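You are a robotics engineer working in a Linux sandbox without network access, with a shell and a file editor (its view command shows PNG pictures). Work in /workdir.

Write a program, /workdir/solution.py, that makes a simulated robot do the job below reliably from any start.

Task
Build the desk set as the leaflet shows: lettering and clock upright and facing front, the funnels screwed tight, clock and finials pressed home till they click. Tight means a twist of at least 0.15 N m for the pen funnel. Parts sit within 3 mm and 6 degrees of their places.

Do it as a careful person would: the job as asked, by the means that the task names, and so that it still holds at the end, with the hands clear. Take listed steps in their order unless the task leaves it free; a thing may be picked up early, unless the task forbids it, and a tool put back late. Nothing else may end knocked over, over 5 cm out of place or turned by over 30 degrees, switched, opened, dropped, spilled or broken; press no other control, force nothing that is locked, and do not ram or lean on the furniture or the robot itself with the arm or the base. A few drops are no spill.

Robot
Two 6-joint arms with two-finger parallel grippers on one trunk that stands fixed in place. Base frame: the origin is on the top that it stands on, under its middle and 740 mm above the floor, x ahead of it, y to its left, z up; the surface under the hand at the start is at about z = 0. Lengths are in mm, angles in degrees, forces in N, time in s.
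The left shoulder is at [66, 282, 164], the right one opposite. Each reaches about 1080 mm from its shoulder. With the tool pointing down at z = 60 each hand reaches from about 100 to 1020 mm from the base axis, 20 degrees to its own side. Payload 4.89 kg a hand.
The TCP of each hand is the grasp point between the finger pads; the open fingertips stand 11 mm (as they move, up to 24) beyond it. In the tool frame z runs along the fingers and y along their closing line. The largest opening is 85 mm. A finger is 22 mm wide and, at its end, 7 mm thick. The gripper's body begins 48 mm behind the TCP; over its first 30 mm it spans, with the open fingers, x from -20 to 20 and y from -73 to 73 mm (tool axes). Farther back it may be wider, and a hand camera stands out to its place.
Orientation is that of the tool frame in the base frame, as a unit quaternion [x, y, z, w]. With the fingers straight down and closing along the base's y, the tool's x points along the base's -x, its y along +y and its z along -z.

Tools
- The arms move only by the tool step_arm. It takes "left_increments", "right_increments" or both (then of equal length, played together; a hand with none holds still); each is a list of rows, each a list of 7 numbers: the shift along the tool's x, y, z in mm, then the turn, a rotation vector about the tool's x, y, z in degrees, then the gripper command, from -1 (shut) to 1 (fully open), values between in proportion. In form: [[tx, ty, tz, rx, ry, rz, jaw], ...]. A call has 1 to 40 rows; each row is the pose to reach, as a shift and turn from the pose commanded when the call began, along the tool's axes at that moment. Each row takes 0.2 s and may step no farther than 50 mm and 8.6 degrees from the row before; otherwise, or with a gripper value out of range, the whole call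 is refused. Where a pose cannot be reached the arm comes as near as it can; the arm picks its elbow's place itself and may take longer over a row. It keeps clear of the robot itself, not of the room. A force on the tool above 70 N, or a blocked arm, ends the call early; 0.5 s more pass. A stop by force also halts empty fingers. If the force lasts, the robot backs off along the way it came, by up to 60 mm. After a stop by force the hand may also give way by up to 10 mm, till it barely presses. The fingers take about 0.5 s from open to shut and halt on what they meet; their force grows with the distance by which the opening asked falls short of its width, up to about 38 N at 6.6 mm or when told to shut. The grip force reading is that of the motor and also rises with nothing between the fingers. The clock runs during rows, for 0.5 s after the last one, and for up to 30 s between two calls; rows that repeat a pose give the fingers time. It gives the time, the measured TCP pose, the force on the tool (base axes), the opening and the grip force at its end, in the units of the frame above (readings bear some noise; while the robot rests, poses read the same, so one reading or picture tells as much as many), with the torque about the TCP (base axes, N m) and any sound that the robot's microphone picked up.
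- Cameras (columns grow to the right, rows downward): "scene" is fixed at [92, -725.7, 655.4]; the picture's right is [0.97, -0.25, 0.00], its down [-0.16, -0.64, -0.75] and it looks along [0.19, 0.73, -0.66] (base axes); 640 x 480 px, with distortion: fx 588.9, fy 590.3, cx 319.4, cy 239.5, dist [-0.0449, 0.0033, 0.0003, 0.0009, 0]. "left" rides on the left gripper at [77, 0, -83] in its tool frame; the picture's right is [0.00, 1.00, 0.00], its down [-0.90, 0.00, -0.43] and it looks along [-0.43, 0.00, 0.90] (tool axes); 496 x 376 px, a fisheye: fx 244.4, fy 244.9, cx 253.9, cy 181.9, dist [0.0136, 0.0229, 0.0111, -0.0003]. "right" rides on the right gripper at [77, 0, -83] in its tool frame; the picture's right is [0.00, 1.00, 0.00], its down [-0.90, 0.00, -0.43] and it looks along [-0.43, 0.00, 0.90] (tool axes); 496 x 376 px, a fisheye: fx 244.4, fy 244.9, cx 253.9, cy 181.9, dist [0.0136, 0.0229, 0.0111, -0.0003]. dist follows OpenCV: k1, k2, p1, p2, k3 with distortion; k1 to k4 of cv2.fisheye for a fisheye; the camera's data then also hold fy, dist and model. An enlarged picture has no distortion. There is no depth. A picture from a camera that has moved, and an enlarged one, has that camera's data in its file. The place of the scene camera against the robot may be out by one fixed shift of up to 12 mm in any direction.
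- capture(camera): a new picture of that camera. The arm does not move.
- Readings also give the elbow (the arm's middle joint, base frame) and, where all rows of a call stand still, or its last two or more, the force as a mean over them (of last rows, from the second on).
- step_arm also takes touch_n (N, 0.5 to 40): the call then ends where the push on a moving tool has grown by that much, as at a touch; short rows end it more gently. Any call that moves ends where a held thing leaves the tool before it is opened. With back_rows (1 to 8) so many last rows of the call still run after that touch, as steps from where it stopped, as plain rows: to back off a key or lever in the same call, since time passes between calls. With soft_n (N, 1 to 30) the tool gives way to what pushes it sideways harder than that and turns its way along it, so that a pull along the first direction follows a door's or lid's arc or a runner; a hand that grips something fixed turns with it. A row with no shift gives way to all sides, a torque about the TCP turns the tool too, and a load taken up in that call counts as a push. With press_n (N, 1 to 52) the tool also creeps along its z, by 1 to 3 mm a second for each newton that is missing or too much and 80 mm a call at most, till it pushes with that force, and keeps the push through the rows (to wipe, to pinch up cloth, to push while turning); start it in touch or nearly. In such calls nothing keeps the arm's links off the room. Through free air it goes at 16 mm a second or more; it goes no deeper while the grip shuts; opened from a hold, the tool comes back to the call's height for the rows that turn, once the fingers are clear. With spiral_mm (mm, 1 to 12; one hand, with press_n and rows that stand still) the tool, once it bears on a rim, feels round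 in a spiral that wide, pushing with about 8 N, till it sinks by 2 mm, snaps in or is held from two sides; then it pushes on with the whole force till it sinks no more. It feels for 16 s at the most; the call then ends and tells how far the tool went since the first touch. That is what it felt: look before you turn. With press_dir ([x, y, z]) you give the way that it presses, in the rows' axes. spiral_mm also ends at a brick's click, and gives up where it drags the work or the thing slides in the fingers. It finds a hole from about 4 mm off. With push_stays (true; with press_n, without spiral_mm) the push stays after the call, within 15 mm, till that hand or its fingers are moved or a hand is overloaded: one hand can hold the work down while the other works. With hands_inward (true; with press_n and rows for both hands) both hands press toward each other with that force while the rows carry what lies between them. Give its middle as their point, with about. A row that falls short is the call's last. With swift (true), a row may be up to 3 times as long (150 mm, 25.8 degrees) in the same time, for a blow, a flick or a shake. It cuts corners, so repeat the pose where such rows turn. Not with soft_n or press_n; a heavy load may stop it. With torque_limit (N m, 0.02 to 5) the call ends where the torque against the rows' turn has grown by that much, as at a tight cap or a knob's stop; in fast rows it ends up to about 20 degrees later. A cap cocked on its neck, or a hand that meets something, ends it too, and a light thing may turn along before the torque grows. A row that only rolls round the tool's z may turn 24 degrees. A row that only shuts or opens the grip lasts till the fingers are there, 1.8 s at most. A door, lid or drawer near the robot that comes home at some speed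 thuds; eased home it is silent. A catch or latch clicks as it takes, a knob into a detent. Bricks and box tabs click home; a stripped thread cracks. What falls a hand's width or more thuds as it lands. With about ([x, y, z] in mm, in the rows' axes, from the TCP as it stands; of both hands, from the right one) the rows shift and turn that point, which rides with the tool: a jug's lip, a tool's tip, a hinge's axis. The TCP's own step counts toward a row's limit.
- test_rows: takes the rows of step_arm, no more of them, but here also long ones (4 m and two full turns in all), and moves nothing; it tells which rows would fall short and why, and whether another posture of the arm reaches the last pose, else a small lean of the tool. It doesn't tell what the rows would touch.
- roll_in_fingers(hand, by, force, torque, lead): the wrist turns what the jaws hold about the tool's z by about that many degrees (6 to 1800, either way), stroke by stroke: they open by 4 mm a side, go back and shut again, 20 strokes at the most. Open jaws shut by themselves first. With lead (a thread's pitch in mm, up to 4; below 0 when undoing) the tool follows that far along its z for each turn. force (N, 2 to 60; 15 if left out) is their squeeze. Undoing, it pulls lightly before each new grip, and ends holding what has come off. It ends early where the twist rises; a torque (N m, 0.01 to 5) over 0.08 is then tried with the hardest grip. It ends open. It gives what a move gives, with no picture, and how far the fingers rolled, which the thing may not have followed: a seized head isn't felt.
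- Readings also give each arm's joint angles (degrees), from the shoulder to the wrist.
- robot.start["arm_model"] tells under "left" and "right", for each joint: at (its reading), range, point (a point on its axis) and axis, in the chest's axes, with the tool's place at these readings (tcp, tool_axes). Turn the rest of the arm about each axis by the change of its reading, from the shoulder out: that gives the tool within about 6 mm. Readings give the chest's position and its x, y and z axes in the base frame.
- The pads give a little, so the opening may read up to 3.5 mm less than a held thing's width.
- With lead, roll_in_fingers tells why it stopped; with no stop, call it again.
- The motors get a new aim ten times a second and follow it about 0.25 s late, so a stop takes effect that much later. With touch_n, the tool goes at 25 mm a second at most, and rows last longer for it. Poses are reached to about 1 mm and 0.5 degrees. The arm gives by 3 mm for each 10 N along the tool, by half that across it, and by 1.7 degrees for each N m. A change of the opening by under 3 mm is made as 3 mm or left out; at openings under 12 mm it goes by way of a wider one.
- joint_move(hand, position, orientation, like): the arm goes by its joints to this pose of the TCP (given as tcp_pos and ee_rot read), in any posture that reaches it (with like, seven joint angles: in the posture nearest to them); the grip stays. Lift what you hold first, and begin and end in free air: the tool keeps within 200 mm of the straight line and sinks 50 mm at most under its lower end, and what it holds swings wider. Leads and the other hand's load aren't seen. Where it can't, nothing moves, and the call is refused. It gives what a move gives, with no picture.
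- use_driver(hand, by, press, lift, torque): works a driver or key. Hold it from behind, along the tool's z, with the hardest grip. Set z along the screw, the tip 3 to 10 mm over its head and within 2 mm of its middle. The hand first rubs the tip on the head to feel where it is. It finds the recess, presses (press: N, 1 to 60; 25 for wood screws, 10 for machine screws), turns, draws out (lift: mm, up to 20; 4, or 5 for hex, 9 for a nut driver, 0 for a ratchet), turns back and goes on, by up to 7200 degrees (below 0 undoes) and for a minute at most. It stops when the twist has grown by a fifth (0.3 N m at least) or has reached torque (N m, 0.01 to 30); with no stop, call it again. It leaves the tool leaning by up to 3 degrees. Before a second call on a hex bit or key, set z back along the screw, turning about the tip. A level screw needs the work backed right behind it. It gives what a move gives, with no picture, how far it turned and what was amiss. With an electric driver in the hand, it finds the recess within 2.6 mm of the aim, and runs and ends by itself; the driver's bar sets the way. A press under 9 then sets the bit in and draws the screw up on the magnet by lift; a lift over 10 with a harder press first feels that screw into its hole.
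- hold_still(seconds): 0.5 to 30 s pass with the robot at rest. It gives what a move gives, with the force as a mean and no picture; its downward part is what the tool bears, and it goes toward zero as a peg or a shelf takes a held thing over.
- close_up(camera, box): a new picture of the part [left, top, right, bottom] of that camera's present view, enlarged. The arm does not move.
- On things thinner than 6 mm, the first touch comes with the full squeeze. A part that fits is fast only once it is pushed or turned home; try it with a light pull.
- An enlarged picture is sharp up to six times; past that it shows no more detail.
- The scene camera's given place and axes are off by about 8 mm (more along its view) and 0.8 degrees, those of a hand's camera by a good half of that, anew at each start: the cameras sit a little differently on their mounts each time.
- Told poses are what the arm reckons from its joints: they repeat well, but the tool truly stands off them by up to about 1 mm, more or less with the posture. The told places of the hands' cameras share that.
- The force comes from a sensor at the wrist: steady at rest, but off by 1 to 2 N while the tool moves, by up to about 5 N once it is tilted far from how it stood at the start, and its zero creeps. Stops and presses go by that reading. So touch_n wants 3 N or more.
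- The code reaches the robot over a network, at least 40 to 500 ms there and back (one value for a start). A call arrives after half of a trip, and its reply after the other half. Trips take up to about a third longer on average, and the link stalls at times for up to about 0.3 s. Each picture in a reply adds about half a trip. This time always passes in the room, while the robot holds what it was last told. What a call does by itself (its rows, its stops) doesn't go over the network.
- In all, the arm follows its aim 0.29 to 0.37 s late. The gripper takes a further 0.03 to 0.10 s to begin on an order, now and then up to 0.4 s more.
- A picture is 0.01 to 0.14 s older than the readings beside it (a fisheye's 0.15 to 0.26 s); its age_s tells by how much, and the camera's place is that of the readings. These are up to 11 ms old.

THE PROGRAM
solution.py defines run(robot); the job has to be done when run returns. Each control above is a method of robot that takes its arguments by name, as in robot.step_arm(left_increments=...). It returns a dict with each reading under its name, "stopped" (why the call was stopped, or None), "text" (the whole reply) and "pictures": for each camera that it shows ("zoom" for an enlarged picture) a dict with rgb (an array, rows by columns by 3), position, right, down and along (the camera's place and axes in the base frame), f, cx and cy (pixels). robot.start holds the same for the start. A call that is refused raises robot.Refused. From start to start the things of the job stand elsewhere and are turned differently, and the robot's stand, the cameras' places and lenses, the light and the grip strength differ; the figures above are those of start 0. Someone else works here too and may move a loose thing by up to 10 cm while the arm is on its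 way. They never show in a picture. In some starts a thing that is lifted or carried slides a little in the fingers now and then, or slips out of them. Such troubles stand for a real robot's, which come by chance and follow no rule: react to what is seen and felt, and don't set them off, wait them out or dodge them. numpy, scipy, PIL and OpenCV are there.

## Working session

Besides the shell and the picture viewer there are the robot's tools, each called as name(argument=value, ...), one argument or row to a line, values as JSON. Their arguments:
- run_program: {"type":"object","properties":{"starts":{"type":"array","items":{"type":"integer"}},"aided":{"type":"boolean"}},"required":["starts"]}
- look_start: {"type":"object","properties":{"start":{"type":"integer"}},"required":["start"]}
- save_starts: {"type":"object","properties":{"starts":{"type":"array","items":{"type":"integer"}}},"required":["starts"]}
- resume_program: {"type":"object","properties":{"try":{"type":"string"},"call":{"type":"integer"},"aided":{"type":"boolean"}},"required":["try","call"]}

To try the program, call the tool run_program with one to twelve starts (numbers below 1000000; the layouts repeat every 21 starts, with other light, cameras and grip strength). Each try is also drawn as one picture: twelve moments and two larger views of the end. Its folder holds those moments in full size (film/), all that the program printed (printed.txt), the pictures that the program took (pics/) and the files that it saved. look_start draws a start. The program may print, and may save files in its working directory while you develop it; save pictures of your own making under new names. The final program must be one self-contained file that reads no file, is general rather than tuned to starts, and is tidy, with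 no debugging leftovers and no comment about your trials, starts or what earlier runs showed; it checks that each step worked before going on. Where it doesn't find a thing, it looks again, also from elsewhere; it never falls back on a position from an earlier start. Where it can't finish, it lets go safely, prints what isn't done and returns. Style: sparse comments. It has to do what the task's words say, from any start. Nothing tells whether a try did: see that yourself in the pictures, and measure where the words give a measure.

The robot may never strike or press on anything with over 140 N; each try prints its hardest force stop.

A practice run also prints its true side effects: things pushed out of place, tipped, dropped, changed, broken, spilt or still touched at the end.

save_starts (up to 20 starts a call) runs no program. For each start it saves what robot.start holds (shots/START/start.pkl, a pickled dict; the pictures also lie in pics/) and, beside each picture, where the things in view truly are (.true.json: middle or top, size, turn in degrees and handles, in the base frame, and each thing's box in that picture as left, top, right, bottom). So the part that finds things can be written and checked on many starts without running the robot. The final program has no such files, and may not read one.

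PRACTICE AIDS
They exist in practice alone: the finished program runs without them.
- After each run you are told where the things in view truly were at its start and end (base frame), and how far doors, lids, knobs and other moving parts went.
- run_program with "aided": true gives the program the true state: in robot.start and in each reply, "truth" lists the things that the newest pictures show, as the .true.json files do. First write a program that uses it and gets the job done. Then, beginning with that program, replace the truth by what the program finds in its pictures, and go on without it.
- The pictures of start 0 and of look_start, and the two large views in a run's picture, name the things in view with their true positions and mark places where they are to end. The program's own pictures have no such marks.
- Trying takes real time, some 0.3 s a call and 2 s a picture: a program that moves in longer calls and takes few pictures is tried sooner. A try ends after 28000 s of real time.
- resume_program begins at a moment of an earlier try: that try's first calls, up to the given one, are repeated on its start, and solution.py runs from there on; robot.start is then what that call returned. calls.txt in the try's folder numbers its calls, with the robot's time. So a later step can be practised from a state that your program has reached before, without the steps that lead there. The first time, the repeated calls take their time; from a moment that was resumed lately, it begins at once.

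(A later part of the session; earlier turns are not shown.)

```bash
cd /workdir; sed -n 392,425p runs/049_start40/calls.txt | cut -c1-220; cat runs/049_start40/printed.txt | cut -c1-300 | head -40; cat dev/p2_arm.py
```

```text
392 886.8 s step_arm
393 888.7 s step_arm
394 890.7 s step_arm
395 893.4 s step_arm
396 896.0 s step_arm
397 899.6 s step_arm
398 899.9 s close_up
399 904.0 s step_arm
400 904.4 s close_up
401 906.4 s step_arm
402 908.7 s step_arm
403 912.4 s step_arm
404 915.6 s step_arm
405 918.2 s step_arm
406 922.1 s step_arm
407 923.7 s step_arm
408 923.9 s close_up
409 924.4 s close_up
410 924.7 s close_up
411 927.3 s step_arm
412 927.6 s close_up
413 928.0 s close_up
414 928.4 s close_up
415 933.7 s step_arm
416 935.4 s step_arm
417 935.7 s close_up
418 938.7 s step_arm
419 938.9 s close_up
420 941.1 s step_arm
421 941.4 s close_up
422 953.8 s step_arm
423 958.6 s step_arm
424 961.0 s step_arm
425 963.2 s step_arm
 226 Trying again: the clock case did not come with the fingers.
 270 Trying again: the clock case does not go in.
 289 Trying again: the clock case does not go in.
 904 Trying again: the seat of the rosette is not where it was.
 965 Trying again: the left hand finds no place to look from.
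1182 Trying again: the rosette is not where it was.
1348 Trying again: no rosette is to be seen.
1516 Trying again: no rosette is to be seen.
1698 Trying again: no rosette is to be seen.
1708 Not done: rosette, funnel, funnel, pen, pen.


# ---------------------------------------------------------------- arm model

OPEN, EMPTY = 85.0, 0.8
JOINT_RANGE = np.array([[-165, 165], [-90, 107], [12, 161], [-61, 268], [12, 165], [-172, 172]], float)
LENS = frame((76.7, 0, -82.9), np.c_[[0, 1, 0], [-0.9027, 0, -0.4302], [-0.4302, 0, 0.9027]])
LENS[:3, :3] = Rotation.from_matrix(LENS[:3, :3]).as_matrix()


def tip(width):
    """How far the fingertips stand beyond the TCP at this opening."""
    return np.sqrt(57.15 ** 2 - (width / 2 - 5.7) ** 2) - 32.7


def beads(a, b, radius, n):
    return np.c_[np.linspace(a, b, n), np.full(n, radius)]


def finger_beads(width):
    """Spheres that fill both fingers and their links, in the tool frame."""
    y, t = width / 2, tip(width)
    knuckle = np.array([0, y + 22.5 + 31 * (1 - width / OPEN) * (1 - 0.1 * width / OPEN) - 4, t - 95 + 6 * (1 - width / OPEN)])
    side = [beads((x, y + 3.6, t - 3.6), (x, y + 3.6, t - 35), 3.6, 8) for x in (-7.4, 0, 7.4)]
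    side += [beads((x, y + 0.6, t - 0.6), (x, y + 4.4, t - 0.6), 0.6, 2) for x in (-10.5, 10.5)]
    side += [beads((0, y + 5.5, t - 12), (0, y + 6, t - 36), 5.5, 5)]
    for x in (-7, 7):
        side += [beads((x, y + 8, t - 45), (x, y + 25, t - 50), 7.5, 3),
                 beads((x, y + 25, t - 50), knuckle + (x, 0, 0), 7.5, 6),
                 beads((x * 1.8, y + 6, t - 47), (x * 1.8, 13, -77), 7, 6)]
    side = np.vstack(side)
    return np.vstack([side, side * [1, -1, 1, 1]])


PALM = np.vstack([beads((0, 0, -66), (0, 0, -66), 20, 1), beads((0, -26, -84), (0, 26, -84), 22, 4),
                  beads((0, 0, -118), (0, 0, -150), 43, 3), beads((-41, 0, -90), (-41, 0, -108), 20, 2),
                  beads((82, -3, -96), (82, 3, -96), 22, 2), beads((45, 0, -118), (66, 0, -108), 13, 3)])


def link_beads():
    """Spheres round the arm as weights on its foot, elbow, wrist and four axes, with their radii."""
    foot, elbow, wrist, up, n, a, z = np.eye(7)
    w = wrist + 134 * n
    upper = [beads(foot - 160 * up, foot - 160 * up, 77, 1), beads(foot - 110 * up, foot + 10 * up, 62, 4),
             beads(foot + 50 * n, foot + 155 * n, 63, 4), beads(foot + 138 * n, elbow + 138 * n, 53, 12)]
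    fore = [beads(elbow + 150 * n, elbow + 10 * n, 62, 4), beads(elbow + 7 * n, wrist + 7 * n, 44, 12)]
    hand = [beads(wrist - 10 * n, w, 45, 5), beads(w - 25 * a, w + 100 * a, 45, 5),
            beads(w + 100 * a - 25 * z, w + 100 * a + 90 * z, 44, 5)]
    return np.vstack(upper + fore + hand)


LINKS = link_beads()
UPPER, FORE, WRIST = slice(0, 21), slice(21, 37), slice(37, 52)


def dot(a, b):
    return np.sum(a * b, axis=-1, keepdims=True)


def level_axes(q1):
    return (np.concatenate(v, -1) for v in ([np.cos(q1), np.sin(q1), 0 * q1], [-np.sin(q1), np.cos(q1), 0 * q1]))


class Arm:
    """Kinematics of one arm, for single poses or stacks; the left arm is the right one's mirror image."""

    def __init__(self, foot):
        self.foot = np.array([foot[0], -abs(foot[1]), 164.0])
        self.mirror = np.array([1, -np.sign(foot[1]), 1.0])

    def chain(self, q):
        q1, q2, q3, q4, q5, q6 = np.split(np.radians(q), 6, axis=-1)
        u, n = level_axes(q1)
        elbow = self.foot + 425 * (np.sin(q2) * u + np.cos(q2) * Z)
        wrist = elbow + 392 * (np.sin(q2 + q3) * u + np.cos(q2 + q3) * Z)
        pitch = q2 + q3 - q4
        a = np.cos(pitch) * u - np.sin(pitch) * Z
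        z = -np.sin(q5) * (np.cos(pitch) * Z + np.sin(pitch) * u) + np.cos(q5) * n
        x = -a * np.cos(q6) - np.cross(z, a) * np.sin(q6)
        return np.stack([self.foot + 0 * n, elbow, wrist, Z + 0 * n, n, a, z, x], -2) * self.mirror

    def pose(self, q):
        _, _, wrist, _, n, a, z, x = np.moveaxis(self.chain(q), -2, 0)
        T = np.zeros(x.shape[:-1] + (4, 4))
        T[..., :3, :], T[..., 3, 3] = np.stack([x, np.cross(z, x), z, wrist + 134 * n + 100 * a + 242 * z], -1), 1
        return T

    def joints(self, T):
        """The elbow-up joint angles for tool poses; NaN where they are out of range."""
        x, z = T[..., :3, 0] * self.mirror, T[..., :3, 2] * self.mirror
        w = T[..., :3, 3] * self.mirror - 242 * z - self.foot
        reach = np.maximum(np.hypot(w[..., :1], w[..., 1:2]), 135)
        q1 = np.arctan2(w[..., 1:2], w[..., :1]) - np.arcsin(134 / reach)
        u, n = level_axes(q1)
        a = unit(np.cross(z, n))
        r, h = dot(w - 100 * a, u), dot(w - 100 * a, Z)
        bend = np.clip((r * r + h * h - 425 ** 2 - 392 ** 2) / (2 * 425 * 392), -1, 1)
        q3 = np.arccos(bend)
        q2 = np.arctan2(r, h) - np.arctan2(392 * np.sin(q3), 425 + 392 * bend)
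        q = np.degrees(np.concatenate([q1, q2, q3, q2 + q3 - np.arctan2(-dot(a, Z), dot(a, u)),
                                       np.arccos(np.clip(dot(z, n), -1, 1)),
                                       np.arctan2(-dot(x, np.cross(z, a)), -dot(x, a))], -1))
        q[..., 0], q[..., 3] = wrap(q[..., 0]), wrap(q[..., 3] - 103) + 103
        fine = np.all((q >= JOINT_RANGE[:, 0]) & (q <= JOINT_RANGE[:, 1]), axis=-1, keepdims=True) & (reach > 150)
        return np.where(fine, q, np.nan)

    def links(self, q):
        return with_radii(LINKS[:, :7] @ self.chain(q)[..., :7, :], LINKS[:, 7])


def with_radii(centres, radii):
    return np.concatenate([centres, np.broadcast_to(radii[:, None], centres.shape[:-1] + (1,))], -1)


def carried(T, spheres):
    return with_radii(spheres[:, :3] @ np.swapaxes(T[..., :3, :3], -1, -2) + T[..., None, :3, 3], spheres[:, 3])


def gap_between(a, b):
    """The least distance between two sets of spheres, or between each pair of two stacks of sets."""
    p, q = a[..., :3], np.swapaxes(b[..., :3], -1, -2)
    d = np.sqrt(np.abs(dot(p, p) + np.sum(q * q, axis=-2, keepdims=True) - 2 * p @ q))
    return (d - a[..., 3:] - b[..., None, :, 3]).min((-1, -2))


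def block(low, high, T=np.eye(4)):
    low, high = np.array(low, float), np.array(high, float)
    return T @ frame((low + high) / 2), (high - low) / 2


def rod(radius, low, high, x=0.0, y=0.0):
    return shift(x, y, (low + high) / 2), np.array([radius, (high - low) / 2])


def block_gap(blocks, spheres, far=60.0):
    """The least distance, up to far, from blocks and rods to a set of spheres or to each set of a stack."""
    flat = spheres.reshape(-1, 4)
    centres, least = np.ascontiguousarray(flat[:, :3].T), np.full(len(flat), far)
    low, high = (flat[:, :3] - flat[:, 3:]).min(0) - far, (flat[:, :3] + flat[:, 3:]).max(0) + far
    for T, half in blocks:
        extent = np.abs(T[:3, :3]) @ half[[0, -2, -1]]
        if np.all((T[:3, 3] + extent > low) & (T[:3, 3] - extent < high)):
            d = np.abs(T[:3, :3].T @ (centres - T[:3, 3:]))
            d = (d if len(half) == 3 else np.array([np.hypot(d[0], d[1]), d[2]])) - half[:, None]
            distance = np.sqrt((np.maximum(d, 0) ** 2).sum(0)) + np.minimum(d.max(0), 0)
            least = np.minimum(least, distance - flat[:, 3])
    return least.reshape(spheres.shape[:-1]).min(-1)


TRUNK = [block((-50, -50, 0), (50, 50, 92)), block((-130, -28, 85), (68, 28, 114)),
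         block((-26, -26, 0), (26, 26, 1100), shift(z=100) @ turn(Y, -15))]
TABLE, WALL = block((-2000, -2000, -500), (2000, 2000, 0)), block((685, -2000, 0), (2000, 2000, 2000))


class Hand:
    """One arm's controls and readings."""

    def __init__(self, robot, name):
        self.robot, self.name = robot, name
        self.arm = Arm(robot.start['arm_model'][name]['point'][0])
        self.optics = robot.start['pictures'][name]
        self.reply, self.sounds = robot.start, ''
        self.lens, self.calibrated, self.mounts, self.white = LENS.copy(), False, [], None
        self.asked, self.held, self.refused = OPEN, None, []

    def read(self, what):
        return np.array(self.reply[f'{self.name}_{what}'], float)

    @property
    def T(self):
        return frame(self.read('tcp_pos'), Rotation.from_quat(self.read('ee_rot')).as_matrix())

    @property
    def width(self):
        return float(self.read('gripper_width'))

    @property
    def q(self):
        return np.delete(self.read('joint angles'), 2)

    def rows(self, poses, width):
        jaw, here = float(np.clip(width / 42.5 - 1, -1, 1)), inv(self.T)
        return {f'{self.name}_increments': [[*map(float, untwist(here @ P)), jaw] for P in poses]}

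    def note(self, reply):
        self.reply = reply
        CLOCKS.append(reply['t'])  # dbg
        for k in set(reply) - set(self.robot.start) - {'stopped'}:  # dbg
            if not any(w in k for w in ('joints allow', 'mean force', 'stopped in row', 'stops so far', 'hardest press')): log('    reply', k, str(reply[k])[:150])  # dbg
        if any('out of reach' in k for k in reply): balk(self, reply)  # dbg
        self.sounds += ' '.join(str(v) for k, v in reply.items() if 'sound' in k or 'hear' in k)
        return reply['stopped'] or next((k for k in reply if 'out of reach' in k), None)

    def balks(self, reply, poses):
        """Whether the reply tells of a pose that the arm can't take; its posture is avoided from then on."""
        words = next((v for k, v in reply.items() if 'out of reach' in k or 'fall short' in k), None)
        if words:
            q = self.arm.joints(poses[int(re.search(r'\d+', words)[0]) - 1])
            self.refused += [q] * bool(np.isfinite(q).all())
            log('    balks', self.name, q.round(1).tolist(), words[:90])  # dbg
        return bool(words)

    def reaches(self, *poses):
        poses = [P for A, B in zip([self.T, *poses], poses) for P in line(A, B, 15.0)]
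        return not self.balks(self.robot.test_rows(**self.rows(poses, self.asked)), poses)

    def play(self, poses, width=None, **options):
        """Runs through the poses; returns why it stopped early, or None."""
        self.asked = self.asked if width is None else width
        poses = poses if options else poses + poses[-1:] * 2
        while poses:
            poses = [P for A, B in zip([self.T, *poses], poses) for P in line(A, B, 48.0, 7.6)]
            n, here = 1, inv(self.T)
            while n < min(40, len(poses)) and np.linalg.norm(rotvec(here @ poses[n])) < 95:
                n += 1
            why = self.note(self.robot.step_arm(**self.rows(poses[:n], self.asked), **options))
            if self.held and (self.width < EMPTY or 'left the tool' in (why or '')):
                raise Trouble(f'the {self.held.thing.kind.name} slipped')
            if self.balks(self.reply, poses) or why:
                return why
            poses = poses[n:]
        return None

    def move(self, goal, width=None, step=44.0, **options):
        return self.play(line(self.T, goal, step), width, **options)

    def jaws(self, width):
        self.play([self.T], width)
        return self.width
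```

```bash
cd /workdir; cat dev/p5_space.py dev/p6_plan.py
```

```text
# ---------------------------------------------------------------- keeping clear

PARKS = [np.array([a, -38, 100, 62, 90, 0], float) for a in (-20, 20, 60, 95, -60)]
BODY_GAP, FOREARM_GAP, TRUNK_GAP, ARM_GAP = 25.0, 32.0, 13.0, 28.0
LEVERS = np.array([9, 9, 7, 5, 4.5, 1.8])
TRAVEL_GAP = 15.0
UNSEEN = [block((-300, -900, 0), (430, 900, 160)), block((430, -900, 0), (900, 900, 270))]


def arm_beads(hand, q, width=OPEN):
    gripper = np.vstack([PALM, finger_beads(width)[::6]])
    return np.concatenate([hand.arm.links(q), carried(hand.arm.pose(q), gripper)], -2)


class Space:
    """Judges stacks of poses of one hand against the room, the trunk and both arms."""

    def __init__(self, cell, hand, blocks, others):
        self.arm, self.refused, self.blocks, self.others = hand.arm, hand.refused, blocks, others
        self.body, self.daring = cell.body(), cell.daring

    def gaps(self, q, T, width, load):
        links, palm, near = self.arm.links(q), carried(T, PALM), finger_beads(width)
        near = carried(T, near if load is None else np.vstack([near, load]))
        room = np.minimum(block_gap(self.blocks + self.body, near) - 0.4,
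                          block_gap(self.blocks, np.concatenate([palm, links[:, 15:]], 1)) - 6)
        gripper = np.concatenate([palm, near[:, near[0, :, 3] > 5][:, ::2]], 1)
        moving = np.concatenate([gripper, links[:, 6:]], 1)
        own = [block_gap(TRUNK, moving) - TRUNK_GAP,
               gap_between(np.concatenate([gripper, links[:, WRIST]], 1), links[:, UPPER]) - BODY_GAP,
               gap_between(np.concatenate([gripper, links[:, -3:]], 1), links[:, FORE]) - FOREARM_GAP,
               np.max([gap_between(moving, other) for other in self.others], 0) - ARM_GAP]
        shunned = [np.linalg.norm((q - posture) * LEVERS, axis=1) - 20 for posture in self.refused]
        return room, np.min([np.min(own, 0) + self.daring, *shunned], 0)

    def slack(self, poses, width, load=None):
        """The spare distance at each pose; below zero a pose is not to be used."""
        T = np.reshape(poses, (-1, 4, 4))
        q = self.arm.joints(T)
        least = np.full(len(T), -99.0)
        reached = np.flatnonzero(~np.isnan(q[:, 0]))
        for k in range(0, len(reached), 200):
            some = reached[k:k + 200]
            least[some] = np.minimum(*self.gaps(q[some], T[some], width, load))
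        return least.reshape(np.shape(poses)[:-2])

    def swing(self, qa, qb, step):
        return np.linspace(qa, qb, int(np.linalg.norm((qb - qa) * LEVERS) / step) + 2)

    def route(self, start, goal, width, load=None):
        """A clear way from start to goal as a list of poses, or None. It rises first if it leads far, and slows near things."""
        ends = np.array([start, goal])
        q_ends = self.arm.joints(ends)
        if np.isnan(q_ends).any():
            return None
        room_ends, own_ends = self.gaps(q_ends, ends, width, load)

        def clear(q, widening):
            away = np.linalg.norm((q[:, None] - q_ends) * LEVERS, axis=2)
            some = (away.min(1) < 200) | (np.arange(len(q)) % 3 == (len(q) - 1) % 3)
            room, own = self.gaps(q[some], self.arm.pose(q[some]), width, load)
            wanted = np.minimum(np.minimum(room_ends, 3) - 1 + widening * away[some], TRAVEL_GAP).min(1)
            return np.all(room >= wanted) and np.all(own >= np.minimum(own_ends - 2 + 0.03 * away[some], 0).min(1))

        def joined(qa, qb):
            return clear(self.swing(qa, qb, 8), 0.08)

        def raised(T, height):
            q = self.arm.joints(np.array([T] + line(T, moved(T, Z * max(0, height - T[2, 3])), 7)))
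            return list(q[::4]) + [q[-1]] if np.isfinite(q).all() and clear(q, 0.03) else None

        span = np.linalg.norm((q_ends[0] - q_ends[1]) * LEVERS)
        stops = None
        heights = (0, 150, 210, 270, 340) if span < 330 else (210, 270, 150, 340, 0) if load is None else (110, 160, 210, 270, 340, 0)
        for height in heights:
            out, back = raised(start, height), raised(goal, height)
            if out and back and joined(out[-1], back[-1]):
                stops = out + back[::-1]
                break
        if stops is None:
            out, back = (next(filter(None, (raised(T, h) for h in (270, 210, 150))), [q]) for T, q in zip(ends, q_ends))
            middle = search(out[-1], back[-1], joined)
            if middle is None:
                return None
            stops = out + middle + back[::-1]
        fine = np.concatenate([self.swing(a, b, 8) for a, b in zip(stops, stops[1:])])
        poses, way = self.arm.pose(fine), [start]
        strides = minimum_filter1d(np.clip(2.2 * self.gaps(fine, poses, width, load)[0], 12, 46), 9)
        for here, ahead, stride in zip(poses, poses[1:], strides):
            if len(line(way[-1], ahead, stride)) > 1:
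                way.append(here)
        return way[1:] + [goal]


def search(qa, qb, joined):
    """Stops between two postures, found by growing a tree from each; None if the trees don't meet."""
    draw = np.random.default_rng(0)
    trees = [[qa]], [[qb]]

    def nearest(tree, q):
        return min(tree, key=lambda branch: np.linalg.norm((branch[-1] - q) * LEVERS))

    for k in range(500):
        aim = qa + (qb - qa) * draw.random() + draw.normal(0, [25, 22, 25, 30, 18, 50]) + [0, -5, -12, -15, 0, 0]
        aim = np.clip(aim, JOINT_RANGE[:, 0] + 3, JOINT_RANGE[:, 1] - 3)
        branch = nearest(trees[k % 2], aim)
        q = branch[-1] + (aim - branch[-1]) * min(1, draw.uniform(60, 400) / np.linalg.norm((aim - branch[-1]) * LEVERS))
        if not joined(branch[-1], q):
            continue
        trees[k % 2].append(branch + [q])
        other = nearest(trees[1 - k % 2], q)
        if joined(q, other[-1]):
            path = (branch + [q] + other[::-1])[::1 - 2 * (k % 2)]
            stops = [path.pop(0)]
            while path:
                skip = next(i for i in range(len(path) - 1, -1, -1) if i == 0 or joined(stops[-1], path[i]))
                stops, path = stops + [path[skip]], path[skip + 1:]
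            return stops
    return None


class Cell:
    """Both hands and what is known to stand round them."""

    def __init__(self, robot):
        self.robot = robot
        self.hands = [Hand(robot, 'left'), Hand(robot, 'right')]
        self.base, self.things, self.fixed = None, [], UNSEEN
        self.tried, self.mirages, self.daring = [], [], 0

    def other(self, hand):
        return self.hands[hand is self.hands[0]]

    def body(self, radius=77):
        """The trunk and the feet of both arms."""
        return TRUNK + [rod(radius, 0, 235, *(hand.arm.foot * hand.arm.mirror)[:2]) for hand in self.hands]

    def loose(self, kind):
        return [thing for thing in self.things if thing.kind is kind and not thing.fitted]

    def space(self, hand, without=(), as_it_is=False):
        """Unless it is taken as it is, the idle arm may be in whichever parking pose suits."""
        skip = list(without) + [h.held.thing for h in self.hands if h.held]
        blocks = [TABLE, WALL] + self.fixed + [b for t in self.things if t not in skip for b in t.blocks()]
        idle = self.other(hand)
        others = [arm_beads(idle, idle.q, idle.width)] if as_it_is else [arm_beads(idle, q) for q in PARKS[::2] + PARKS[3:4]]
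        return Space(self, hand, blocks, others)

    def drive(self, hand, goal, width=None):
        """Takes the hand to the goal while the other one stays; False if no way is found.

        It first rises, if need be, to where the fingers have room to go to their new width.
        """
        space, width = self.space(hand, as_it_is=True), hand.asked if width is None else width
        if width != hand.asked:
            sweep = np.vstack([finger_beads(w) for w in np.linspace(hand.asked, width, 5)])
            lifts = (moved(hand.T, height * Z) for height in (0, 25, 50, 90, 140))
            roomy = next((T for T in lifts if block_gap(space.blocks, carried(T, sweep)) > 8), None)
            if roomy is None or roomy[2, 3] > hand.T[2, 3] and not self.drive(hand, roomy):
                return False
        way = space.route(hand.T, goal, *((hand.held.width, hand.held.beads()) if hand.held else (width,)))
        why = way and hand.play([hand.T] * (width != hand.asked) + way, width)
        if why:
            raise Trouble(f'the {hand.name} hand was stopped on its way: {why}')
        return bool(way)

    def travel(self, hand, goal, width=None, then=()):
        """Takes the hand to the goal, first parking the other arm clear of it and of the poses that follow."""
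        idle = self.other(hand)
        postures = hand.arm.joints(np.array([goal, *then]))
        if np.isnan(postures).any():
            raise Trouble('a pose is out of reach')
        mine = arm_beads(hand, postures).reshape(-1, 4)

        def room(q):
            return min(gap_between(mine, arm_beads(idle, q)), 70)

        if idle.T[2, 3] > 400 and room(idle.q) >= min(50, max(map(room, PARKS)) - 3) and self.drive(hand, goal, width):
            return
        for again in (False, True):
            for q in sorted(PARKS, key=room, reverse=True)[:3]:
                if room(q) > ARM_GAP - 3 and self.drive(idle, idle.arm.pose(q)) and self.drive(hand, goal, width):
                    return
            if not again:
                any(self.drive(hand, hand.arm.pose(q)) for q in PARKS[:2])
        raise Trouble(f'no clear way for the {hand.name} hand')


# ---------------------------------------------------------------- choosing hands and grips

class Place:
    """Where a part belongs on the base, on which earlier parts it rests, and how deep it goes in along its way."""

    def __init__(self, kind, pose, depth, hosts=(), way=-Z, sunk=TOP):
        self.kind, self.pose, self.depth, self.hosts, self.way, self.sunk = kind, pose, depth, hosts, way, sunk
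        self.standoff = depth + (STANDOFF if way[2] else 8)
        self.thing = None

    def goal(self, base):
        """The part's pose as its hosts stand now."""
        if len(self.hosts) == 2:
            a, b = (apply(host.thing.T, (5, 0, 52)) for host in self.hosts)
            return upright((a + b) / 2 - self.depth * Z, np.degrees(np.arctan2(*(b - a)[1::-1])))
        if self.hosts:
            host = self.hosts[0]
            mouth = apply(inv(host.pose), self.pose[:3, 3] - self.depth * self.way)
            if self.kind.round and self.way[2]:
                return moved(base.T @ self.pose, apply(host.thing.T, mouth) - apply(base.T @ host.pose, mouth))
            return host.thing.T @ inv(host.pose) @ self.pose
        return base.T @ self.pose


def places():
    """The leaflet's steps, in their order."""
    case = Place(CASE, shift(*CASE_AT, TOP - 10), 10)
    clock = Place(CLOCK, case.pose @ CLOCK_IN_CASE, 7.5, [case], Y)
    pillars = [Place(PILLAR, upright((*at, TOP - 12), 180 * (at[0] > 0)), 12) for at in PILLARS_AT]
    sign = Place(SIGN, shift(0, PILLARS_AT[0][1], TOP + 4), 36, pillars)
    finials = [Place(FINIAL, pillar.pose @ shift(z=52), 6, [pillar]) for pillar in pillars]
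    rosettes = [Place(ROSETTE, shift(*at, TOP), STUD_TOP - TOP) for at in STUDS_AT]
    funnels = [Place(FUNNEL, shift(*at, TOP + 9), STUD_TOP - TOP - 9) for at in STUDS_AT]
    pens = [Place(PEN, funnel.pose @ shift(z=15), 45, [funnel], sunk=TOP + 69) for funnel in funnels]
    return [case, clock, *pillars, sign, *finials, *rosettes, *funnels, *pens]


class Load:
    def __init__(self, thing, pose, width, point):
        self.thing, self.pose, self.width, self.point = thing, pose, width, point
        self.down, self.unsure, self.attempts = -(thing.T @ inv(pose))[2, :3], False, 0

    def grip(self):
        grip = Grip(self.point, self.width, 0, 0)
        grip.tool = inv(self.pose)
        return grip

    def fit_for_use(self):
        """Whether the part may be fitted as it is held: pressing and screwing want the fingers along its axis."""
        kind = self.thing.kind
        slant = angle_between(self.pose[:3, 2], -Z)
        return kind is SIGN or self.attempts < 2 and slant < {FUNNEL: 4, FINIAL: 25}.get(kind, 180)

    def beads(self):
        beads = carried(self.pose, self.thing.kind.beads)
        return np.vstack([beads, beads + (0, 0, 25, 0)]) if self.unsure else beads


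class Move:
    """One carry: to the part's place (spun about its own axis), or else to a resting pose, let go with a lean from that."""

    def __init__(self, hand, grip, spare, spin=np.eye(4), rest=None, lean=None):
        self.hand, self.grip, self.spare, self.spin, self.rest, self.lean = hand, grip, spare, spin, rest, lean


SPARES, RELEASE, STANDOFF, APPROACH, RETREAT = (16, 9), 9, 30, 55, 25
TOPPLES = [(30, 2), (50, 2), (62, 3), (68, 4), (70, 8)]


def shifted(poses, offsets):
    """Each pose with each of the offsets added to its position."""
    poses = np.repeat(poses[:, None], len(offsets), 1)
    poses[..., :3, 3] += offsets
    return poses


def effort(space, tools, width, spare, out, back=RETREAT, loose=False):
    """How awkward it is to take or leave a part at each tool pose; infinite where it can't be done.

    The part goes in or out by the shift out. A loose one may also come back the way the hand went.
    """
    cost = np.full(len(tools), np.inf)
    some = np.flatnonzero(space.slack(tools, width + spare) > 0)
    if len(some):
        backs = space.slack(tools[some, None] @ np.array([shift(z=-d) for d in (10, back / 2, back)]), min(width + spare, OPEN))
        lifts = space.slack(shifted(tools[some], np.outer((0, 0.5, 1), out)), width)
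        q = space.arm.joints(tools[some])
        limit = np.minimum(q - JOINT_RANGE[:, 0], JOINT_RANGE[:, 1] - q).min(1)
        strain = np.maximum(0, 14 - backs[:, -1]) + np.maximum(0, 20 - limit) / 2
        cost[some] = np.where(backs.min(1) > 0, strain + np.where(lifts.min(1) > 0, 0, 8 if loose else np.inf), np.inf)
    return cost


def way_out(thing):
    """The lift that frees a part from where it stands."""
    if thing.sunk > thing.T[2, 3]:
        return thing.T[:3, 2] * (thing.sunk - thing.T[2, 3] + STANDOFF)
    return Z * (STANDOFF + 10)


def takes(space, thing, grips):
    """The grips by which a hand can take the thing, as (cost, grip, spare opening)."""
    best = {}
    for width, (k, spare) in itertools.product({g.width for g in grips}, enumerate(SPARES)):
        some = [g for g in grips if g.width == width and g not in best and (thing.T @ g.tool)[2, 2] < -0.3]
        if some:
            costs = effort(space, thing.T @ np.array([g.tool for g in some]), width, spare, way_out(thing), APPROACH, not thing.seat)
            best.update({g: (cost + g.cost + 6 * k, g, spare) for cost, g in zip(costs, some) if cost < np.inf})
    return list(best.values())


def fittings(space, place, base, grips):
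    """For each grip with which a hand can fit the part: the costs and the spins about the part's axis."""
    goal, out = place.goal(base), -base.T[:3, :3] @ place.way * place.standoff
    spins = np.array([turn(Z, a) for a in ANY_ROLL] if place.kind.round and place.way[2] else [np.eye(4)])
    found, alike = {}, {}
    for grip in grips:
        roll = turn(Z, yaw_of(grip.tool @ turn(Z, 90))) if len(spins) > 1 else np.eye(4)
        key = np.round(inv(roll) @ grip.tool, 2).tobytes().replace(np.float64(-0.0).tobytes(), np.float64(0).tobytes())
        if key not in alike:
            alike[key] = effort(space, goal @ spins @ inv(roll) @ grip.tool, grip.width, place.kind.release, out)
        if alike[key].min() < np.inf:
            found[grip] = alike[key] + 2 * (place.kind is FUNNEL) * np.isinf(alike[key]).sum(), spins @ inv(roll)
    return found


def prop_poses():
    """Poses, in the case's frame, at which shut fingers touch its back, and how far from the clock's axis they do."""
    fingers, poses, misses = finger_beads(0), [], []
    leans = [(0, 0), *itertools.product(range(-90, 91, 30), (12, 25, 40, 55))]
    for (x, z), (side, tilt), roll in itertools.product(((0, 60), (0, 80), (13, 80), (-13, 80)), leans, range(0, 360, 45)):
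        T = shift(x, 0, z) @ turn(Z, side) @ turn(X, -tilt) @ DOWN @ turn(Z, roll) @ shift(z=3 - tip(0))
        behind = carried(T, fingers)
        behind = behind[(np.abs(behind[:, 0]) < 29 + behind[:, 3]) & (behind[:, 2] < 89 + behind[:, 3])]
        x, y, z, radius = behind[np.argmin(behind[:, 1] - behind[:, 3])]
        if abs(x) < 22:
            poses.append(moved(T, Y * (11 + radius - y)))
            misses.append(np.hypot(2 * x, z - 60))
    return np.array(poses), np.array(misses)


def props(cell, hand, case, tools):
    """For each of the hand's poses at the clock, the other hand's poses behind the case, as (cost, pose), best first."""
    helper = cell.other(hand)
    poses, misses = prop_poses()
    poses, back = case.T @ poses, case.T[:3, 1]
    slack = cell.space(helper, [case]).slack(shifted(poses, np.outer((0, 3), back)), 0).min(1)
    poses, slack, misses = poses[slack > 0], slack[slack > 0], misses[slack > 0]
    q = helper.arm.joints(poses)
    limit = np.minimum(q - JOINT_RANGE[:, 0], JOINT_RANGE[:, 1] - q).min(1)
    strain = np.maximum(0, 12 - slack) + np.maximum(0, 20 - limit) / 2 + 5 * (1 + poses[:, :3, 2] @ back) + misses / 5
    found, arms = [], arm_beads(helper, q, 0)
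    for tool in tools:
        gaps = gap_between(arms, arm_beads(hand, hand.arm.joints(tool), 45)) - ARM_GAP if len(poses) else slack
        costs = strain + np.maximum(0, 10 - gaps) + 8 * np.maximum(0, 1 - gaps)
        found.append([(costs[k], poses[k]) for k in np.argsort(costs) if gaps[k] > -7])
    return found


def pressings(cell, hand, place, grips):
    """As fittings, for the clock: only the grips that leave the other hand room behind the case."""
    fits = fittings(cell.space(hand, cell.loose(CLOCK)), place, cell.base, grips)
    backings = props(cell, hand, place.hosts[0].thing, [place.goal(cell.base) @ grip.tool for grip in fits])
    return {grip: (costs + found[0][0], spins) for (grip, (costs, spins)), found in zip(fits.items(), backings) if found}


def roomy(cell, T, limit):
    """Whether, with the base at this pose, the two hands could press the clock in with no more than so much strain."""
    trial, (case, clock, *_) = copy(cell), places()
    trial.base, case.thing = Thing(BASE, T), Thing(CASE, T @ case.pose)
    trial.things = [trial.base, case.thing] + [t for t in cell.things if t.kind not in (BASE, CASE)]
    return any(costs.min() + grip.cost < limit for hand in cell.hands
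               for grip, (costs, _) in pressings(trial, hand, clock, CLOCK.grips).items())


def drags(cell):
    """Small clear moves of the base to where there is room for the clock, as (hand, tool poses in the case's socket).

    Parted fingers are stiff only across the socket, so they turn the base or shift it that way.
    """
    base = cell.base
    blocks = cell.body() + [b for t in cell.things if base not in (t, t.seat) for b in t.blocks()]
    options = itertools.product((0, 13, -13, 23, -23, 50, -50), (0, 20, -20, 40, -40))
    for angle, way in sorted(options, key=lambda o: abs(o[0]) ** 1.2 + abs(o[1]))[1:]:
        goal = base.T @ shift(y=way) @ turn(Z, angle)
        path = np.array([base.T] + line(base.T, goal @ turn(Z, 4 * np.sign(angle)), 4, 2))
        beads = carried(path, BASE.beads)
        gaps, rear = block_gap(blocks, beads), beads[..., 0].min(1)
        if gaps.min() < min(gaps[0] - 1, 10) or rear.min() < min(rear[0], PLAN[0, 0, 0] + 20):
            continue
        holds = [(hand, path @ grip.tool) for hand in cell.hands for grip in SOCKET_GRIPS]
        costs = [effort(cell.space(hand, [base]), tools, SOCKET_WIDTH, 0, 40 * Z).max() for hand, tools in holds]
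        if min(costs) < np.inf and roomy(cell, goal, 22):
            yield holds[int(np.argmin(costs))]


def free_spots(cell, thing):
    """Bare places on the table, the roomiest near the thing first."""
    spots = np.array([(x, y, 20.0, 0) for x in range(130, 520, 26) for y in range(-420, 421, 26)])
    blocks = cell.body(110) + [b for t in cell.things if t is not thing for b in t.blocks()]
    room = block_gap(blocks, spots[:, None], 90.0) - thing.kind.radius / 2
    order = np.argsort(0.12 * np.linalg.norm(spots[:, :2] - thing.middle[:2], axis=1) - room)
    chosen = []
    for spot in spots[order][room[order] > 22, :3] * [1, 1, 0]:
        if all(np.linalg.norm(spot - other) > 45 for other in chosen):
            chosen.append(spot)
    return chosen[:14]


def laying(kind, rest, grip):
    """The lean from a resting pose with which this grip can leave the part, or None. A disc may topple onto its back."""
    leans = [np.eye(4)]
    if kind in (CLOCK, ROSETTE) and rest[2, 2] > 0.999:
        side = unit(grip.tool[:3, 2] * [-1, -1, 0])
        for angle, drop in TOPPLES:
            cos, sin, _ = heading(angle)
            leans.append(moved(kind.resting(cos * Z + sin * side), drop * Z - kind.high[0] * (1 - cos) * side))
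    for lean in leans:
        tool = rest @ lean @ grip.tool
        palm, fingers = (block_gap([TABLE], carried(tool, spheres)) for spheres in (PALM, finger_beads(grip.width)))
        if tool[2, 2] < -0.3 and palm > 6.5 and fingers > 0.45:
            return lean
    return None


def plan(cell, thing, place, prefer=None):
    """The next carry that brings the thing to its place or nearer to that, with its cost; None if there is none."""
    kind = thing.kind
    spaces = {hand: cell.space(hand, [thing]) for hand in cell.hands}
    present = [thing.holder.held.grip()] if thing.holder else []
    grips = kind.grips + [grip for grip in present if thing.holder.held.fit_for_use()]
    fits = {hand: pressings(cell, hand, place, grips) if kind is CLOCK else fittings(space, place, cell.base, grips)
            for hand, space in spaces.items()}

    def swing(hand, A, B):
        return np.linalg.norm((hand.arm.joints(A) - hand.arm.joints(B)) * LEVERS, axis=-1) / 150

    def dislike(hand, grip):
        return 15 * cell.tried.count((hand, grip)) + 12 * (prefer not in (None, hand))

    def ways_to_hold(hand, part, grips):
        if part.holder:
            return [(0, grip, RELEASE) for grip in present if grip in grips and hand is part.holder]
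        return takes(spaces[hand], part, [grip for grip in grips if grip not in present])

    def direct(part):
        moves = []
        for hand in cell.hands:
            for cost, grip, spare in ways_to_hold(hand, part, list(fits[hand])):
                costs, spins = fits[hand][grip]
                costs = costs + np.nan_to_num(swing(hand, part.T @ grip.tool, place.goal(cell.base) @ spins @ grip.tool))
                cost += dislike(hand, grip) * (part is thing) + np.linalg.norm(part.middle - hand.arm.foot * hand.arm.mirror) / 200
                moves.append((cost + costs.min(), Move(hand, grip, spare, spins[costs.argmin()])))
        return min(moves, key=lambda m: m[0], default=(np.inf, None))

    def turnable(part):
        return min([cost for hand in cell.hands for cost, _, _ in takes(spaces[hand], part, righting)], default=np.inf), None

    best = straight = direct(thing)
    if best[0] < (np.inf if present else 45):
        return best
    holds = [(hand, *take) for hand in cell.hands for take in ways_to_hold(hand, thing, kind.turning + kind.grips + present)]
    ready = next((rest for rest in kind.rests if rest[2, 2] > 0.999), kind.rests[0])
    for rest, onward in [(ready, direct)] + [(rest, turnable) for rest in kind.rests if rest[2, 2] < 0.1][:1]:
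        if onward is turnable:
            righting = [grip for grip in kind.turning + kind.grips if laying(kind, np.eye(4), grip) is not None]
        lays = [(cost + dislike(hand, grip) + 30 * (1 - lean[2, 2]), hand, grip, spare, lean)
                for hand, cost, grip, spare in holds if (lean := laying(kind, rest, grip)) is not None]
        for spot in free_spots(cell, thing):
            poses, ways = np.array([upright(spot, yaw) @ rest for yaw in range(0, 360, 20)]), []
            for cost, hand, grip, spare, lean in sorted(lays, key=lambda lay: lay[0])[:6]:
                tools = poses @ lean @ grip.tool
                costs = effort(spaces[hand], tools, grip.width, RELEASE, STANDOFF * Z)
                costs += cost + np.nan_to_num(swing(hand, thing.T @ grip.tool, tools))
                ways += [(c, k, Move(hand, grip, spare, rest=poses[k], lean=lean)) for k, c in enumerate(costs) if c < np.inf]
            after = {}
            for cost, k, move in sorted(ways, key=lambda w: w[0]):
                fresh = k not in after and not any(np.allclose(poses[k], old) for old in thing.laid)
                if fresh and len(after) < (2 if kind.round and kind is not CLOCK and onward is direct else 9):
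                    after[k] = onward(Thing(kind, poses[k]))[0]
                    best = min(best, (cost + after[k] + (25 if onward is direct else 75), move), key=lambda b: b[0])
            if best[0] < (60 if onward is direct else 110) and best is not straight:
                break
        if best[1]:
            break
    return best
```

View /workdir/runs/049_start40/film.png

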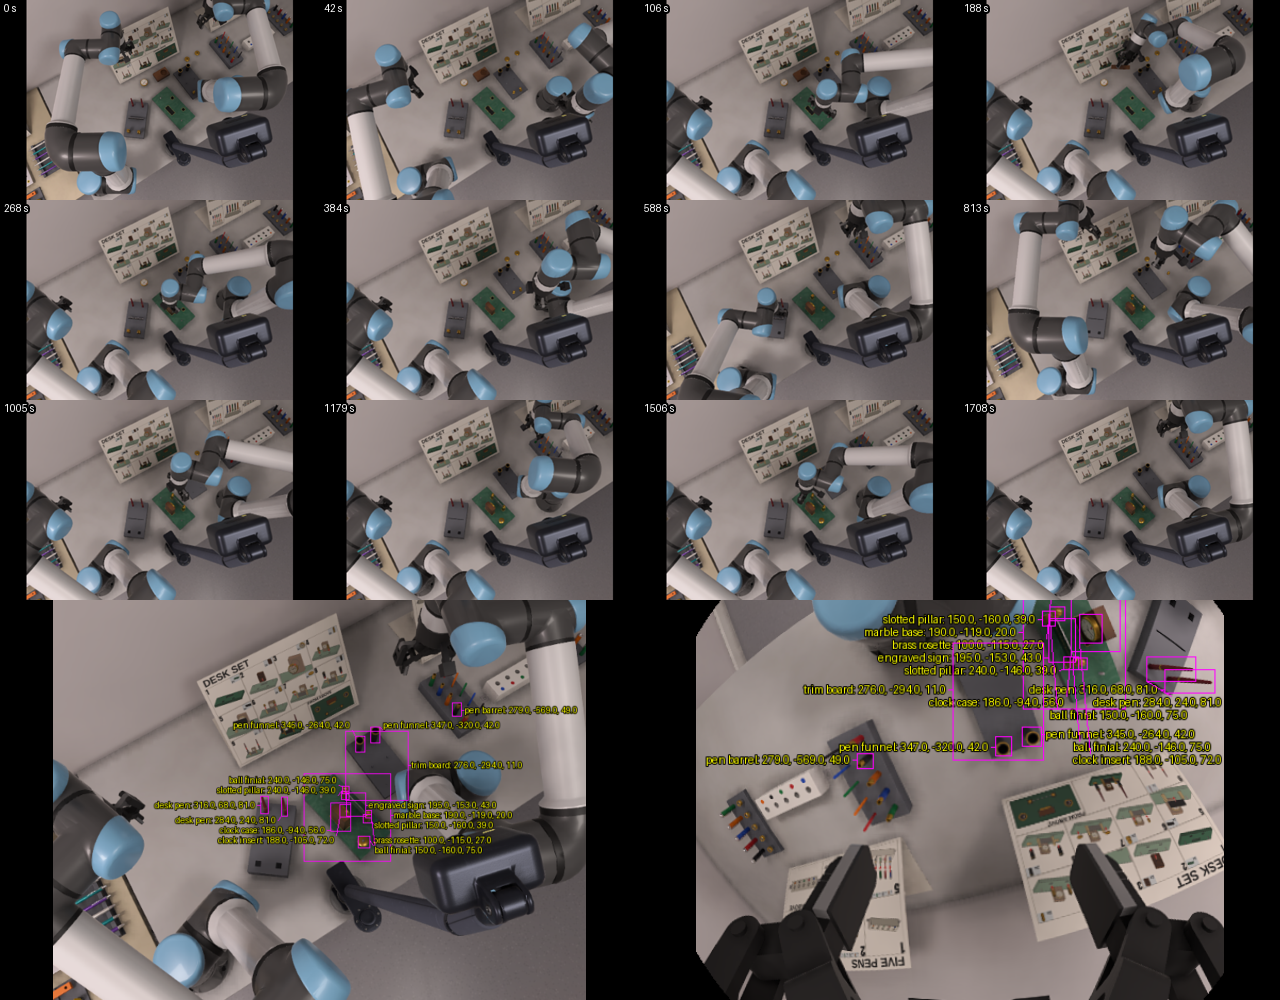

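```bash
cd /workdir; grep -H "seat of the" runs/04[2-9]*/log.txt runs/03[4-9]*/log.txt | cut -c1-140; for r in 049_start39; do grep -n -B8 -A4 "seat of the" runs/$r/log.txt | cut -c1-200; done; ./py dev/show.py 049_start40 | tr '\n' ' ' | cut -c1-2500
```

```text
runs/043_start19/log.txt: 692 Trying again: the seat of the finial is not where it was.
runs/049_start39/log.txt: 673 Trying again: the seat of the rosette is not where it was.
runs/049_start40/log.txt: 904 Trying again: the seat of the rosette is not where it was.
177- 657 rosette left cost 7 tilt 0 to place
178- 660   pre-grasp [-0.12 -0.03 -0.29  0.01  0.   -0.03] share 0.99
179- 664   feel None left 0.23 off [ 0.45 -0.24 -0.23 -0.24 -0.05 -0.14] F [0.  1.  0.4] snap
180- 666   width 31.6 33.5 F [-0.2  1.   0.2]
181- 668 ckpt 305 held rosette
182- 670   base [ 0.41 -0.77 -0.65 -0.01 -0.02 -0.1 ] share 1.00
183- 673   load [ 0.11  0.46  0.04 -0.01 -0.    0.  ] shares [1.  0.9 8. ] 31.6
184- 673   base [-0.95  0.39 -0.    0.01 -0.    0.14] share 0.34
185: 673 Trying again: the seat of the rosette is not where it was.
186- 713   base [-0.16 -0.33 -0.08 -0.    0.    0.02] share 0.78
187- 713   verify cased clock [-0.12  0.11 -0.62 -0.3  -0.35 -0.25] share 0.62 cover 0.21
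188- 713   verify pillar [-0.14  0.03 -0.01 -0.86  0.17  0.28] share 0.25 cover None
189- 717   base [-0.64  1.43 -0.6  -0.01 -0.03  0.31] share 0.74
 ['000 survey', '001 survey', '002 survey', '003 survey', '004 survey', '005 survey', '006 survey', '007 survey', '008 survey', '009 survey', '010 survey', '011 survey', '012 survey', '013 survey', '014 survey', '015 survey', '016 survey', '017 survey', '018 clock case', '019 clock case', '020 clock case pre', '021 clock case lay', '022 clock case', '023 clock case', '024 clock case pre', '025 clock case', '026 clock case', '027 clock case pre', '028 clock case seat', '029 clock case near', '030 clock case seat', '031 clock case near', '032 clock case lay', '033 clock case', '034 clock case', '035 clock case pre', '036 clock case seat', '037 clock case near', '038 clock case done', '039 clock', '040 clock', '041 clock', '042 clock', '043 clock pre', '044 clock seat', '045 clock near', '046 clock done', '047 cased clock done', '048 pillar', '049 pillar', '050 pillar pre', '051 pillar seat', '052 pillar near', '053 pillar done', '054 pillar', '055 pillar', '056 pillar pre', '057 pillar seat', '058 pillar near', '059 pillar done', '060 sign', '061 sign', '062 sign pre', '063 sign seat', '064 sign near', '065 sign corner', '066 sign corner', '067 sign corner', '068 sign corner', '069 sign corner', '070 sign corner', '071 sign done', '072 finial', '073 finial', '074 finial pre', '075 finial seat', '076 finial near', '077 finial done', '078 finial', '079 finial', '080 finial pre', '081 finial lay', '082 finial', '083 finial', '084 finial pre', '085 finial seat', '086 finial near', '087 finial done', '088 rosette', '089 rosette', '090 rosette pre', '091 rosette seat', '092 survey', '093 survey', '094 survey', '095 survey', '096 survey',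 '097 survey', '098 cased clock done', '099 pillar done', '100 pillar done', '101 pillar done', '102 sign done', '103 finial done', '104 finial done', '105 survey', '106 survey', '107 survey', '108 survey', '109 survey', '110 survey', '111 survey', '112 survey', '113 survey', '114 survey', '115 survey', '116 survey', '117 survey', '118 survey', '119 survey', '120 survey', '121 survey', '122 survey', '123 cased clock done', '124 pillar done', '125 pillar done', '126 pillar done', '127 sign done', '128 finial done', '129 finial done', '130 survey', '131 survey', '132 survey', '133 survey', '134 survey', '135 survey', '136 survey', '137 survey', '138 survey', '139 survey', '140 survey', '141 survey', '142 survey', '143 survey', '144 survey', '145 survey', '146 survey', '147 survey', '148 survey', '149 survey', '150 survey', '151 surve
```

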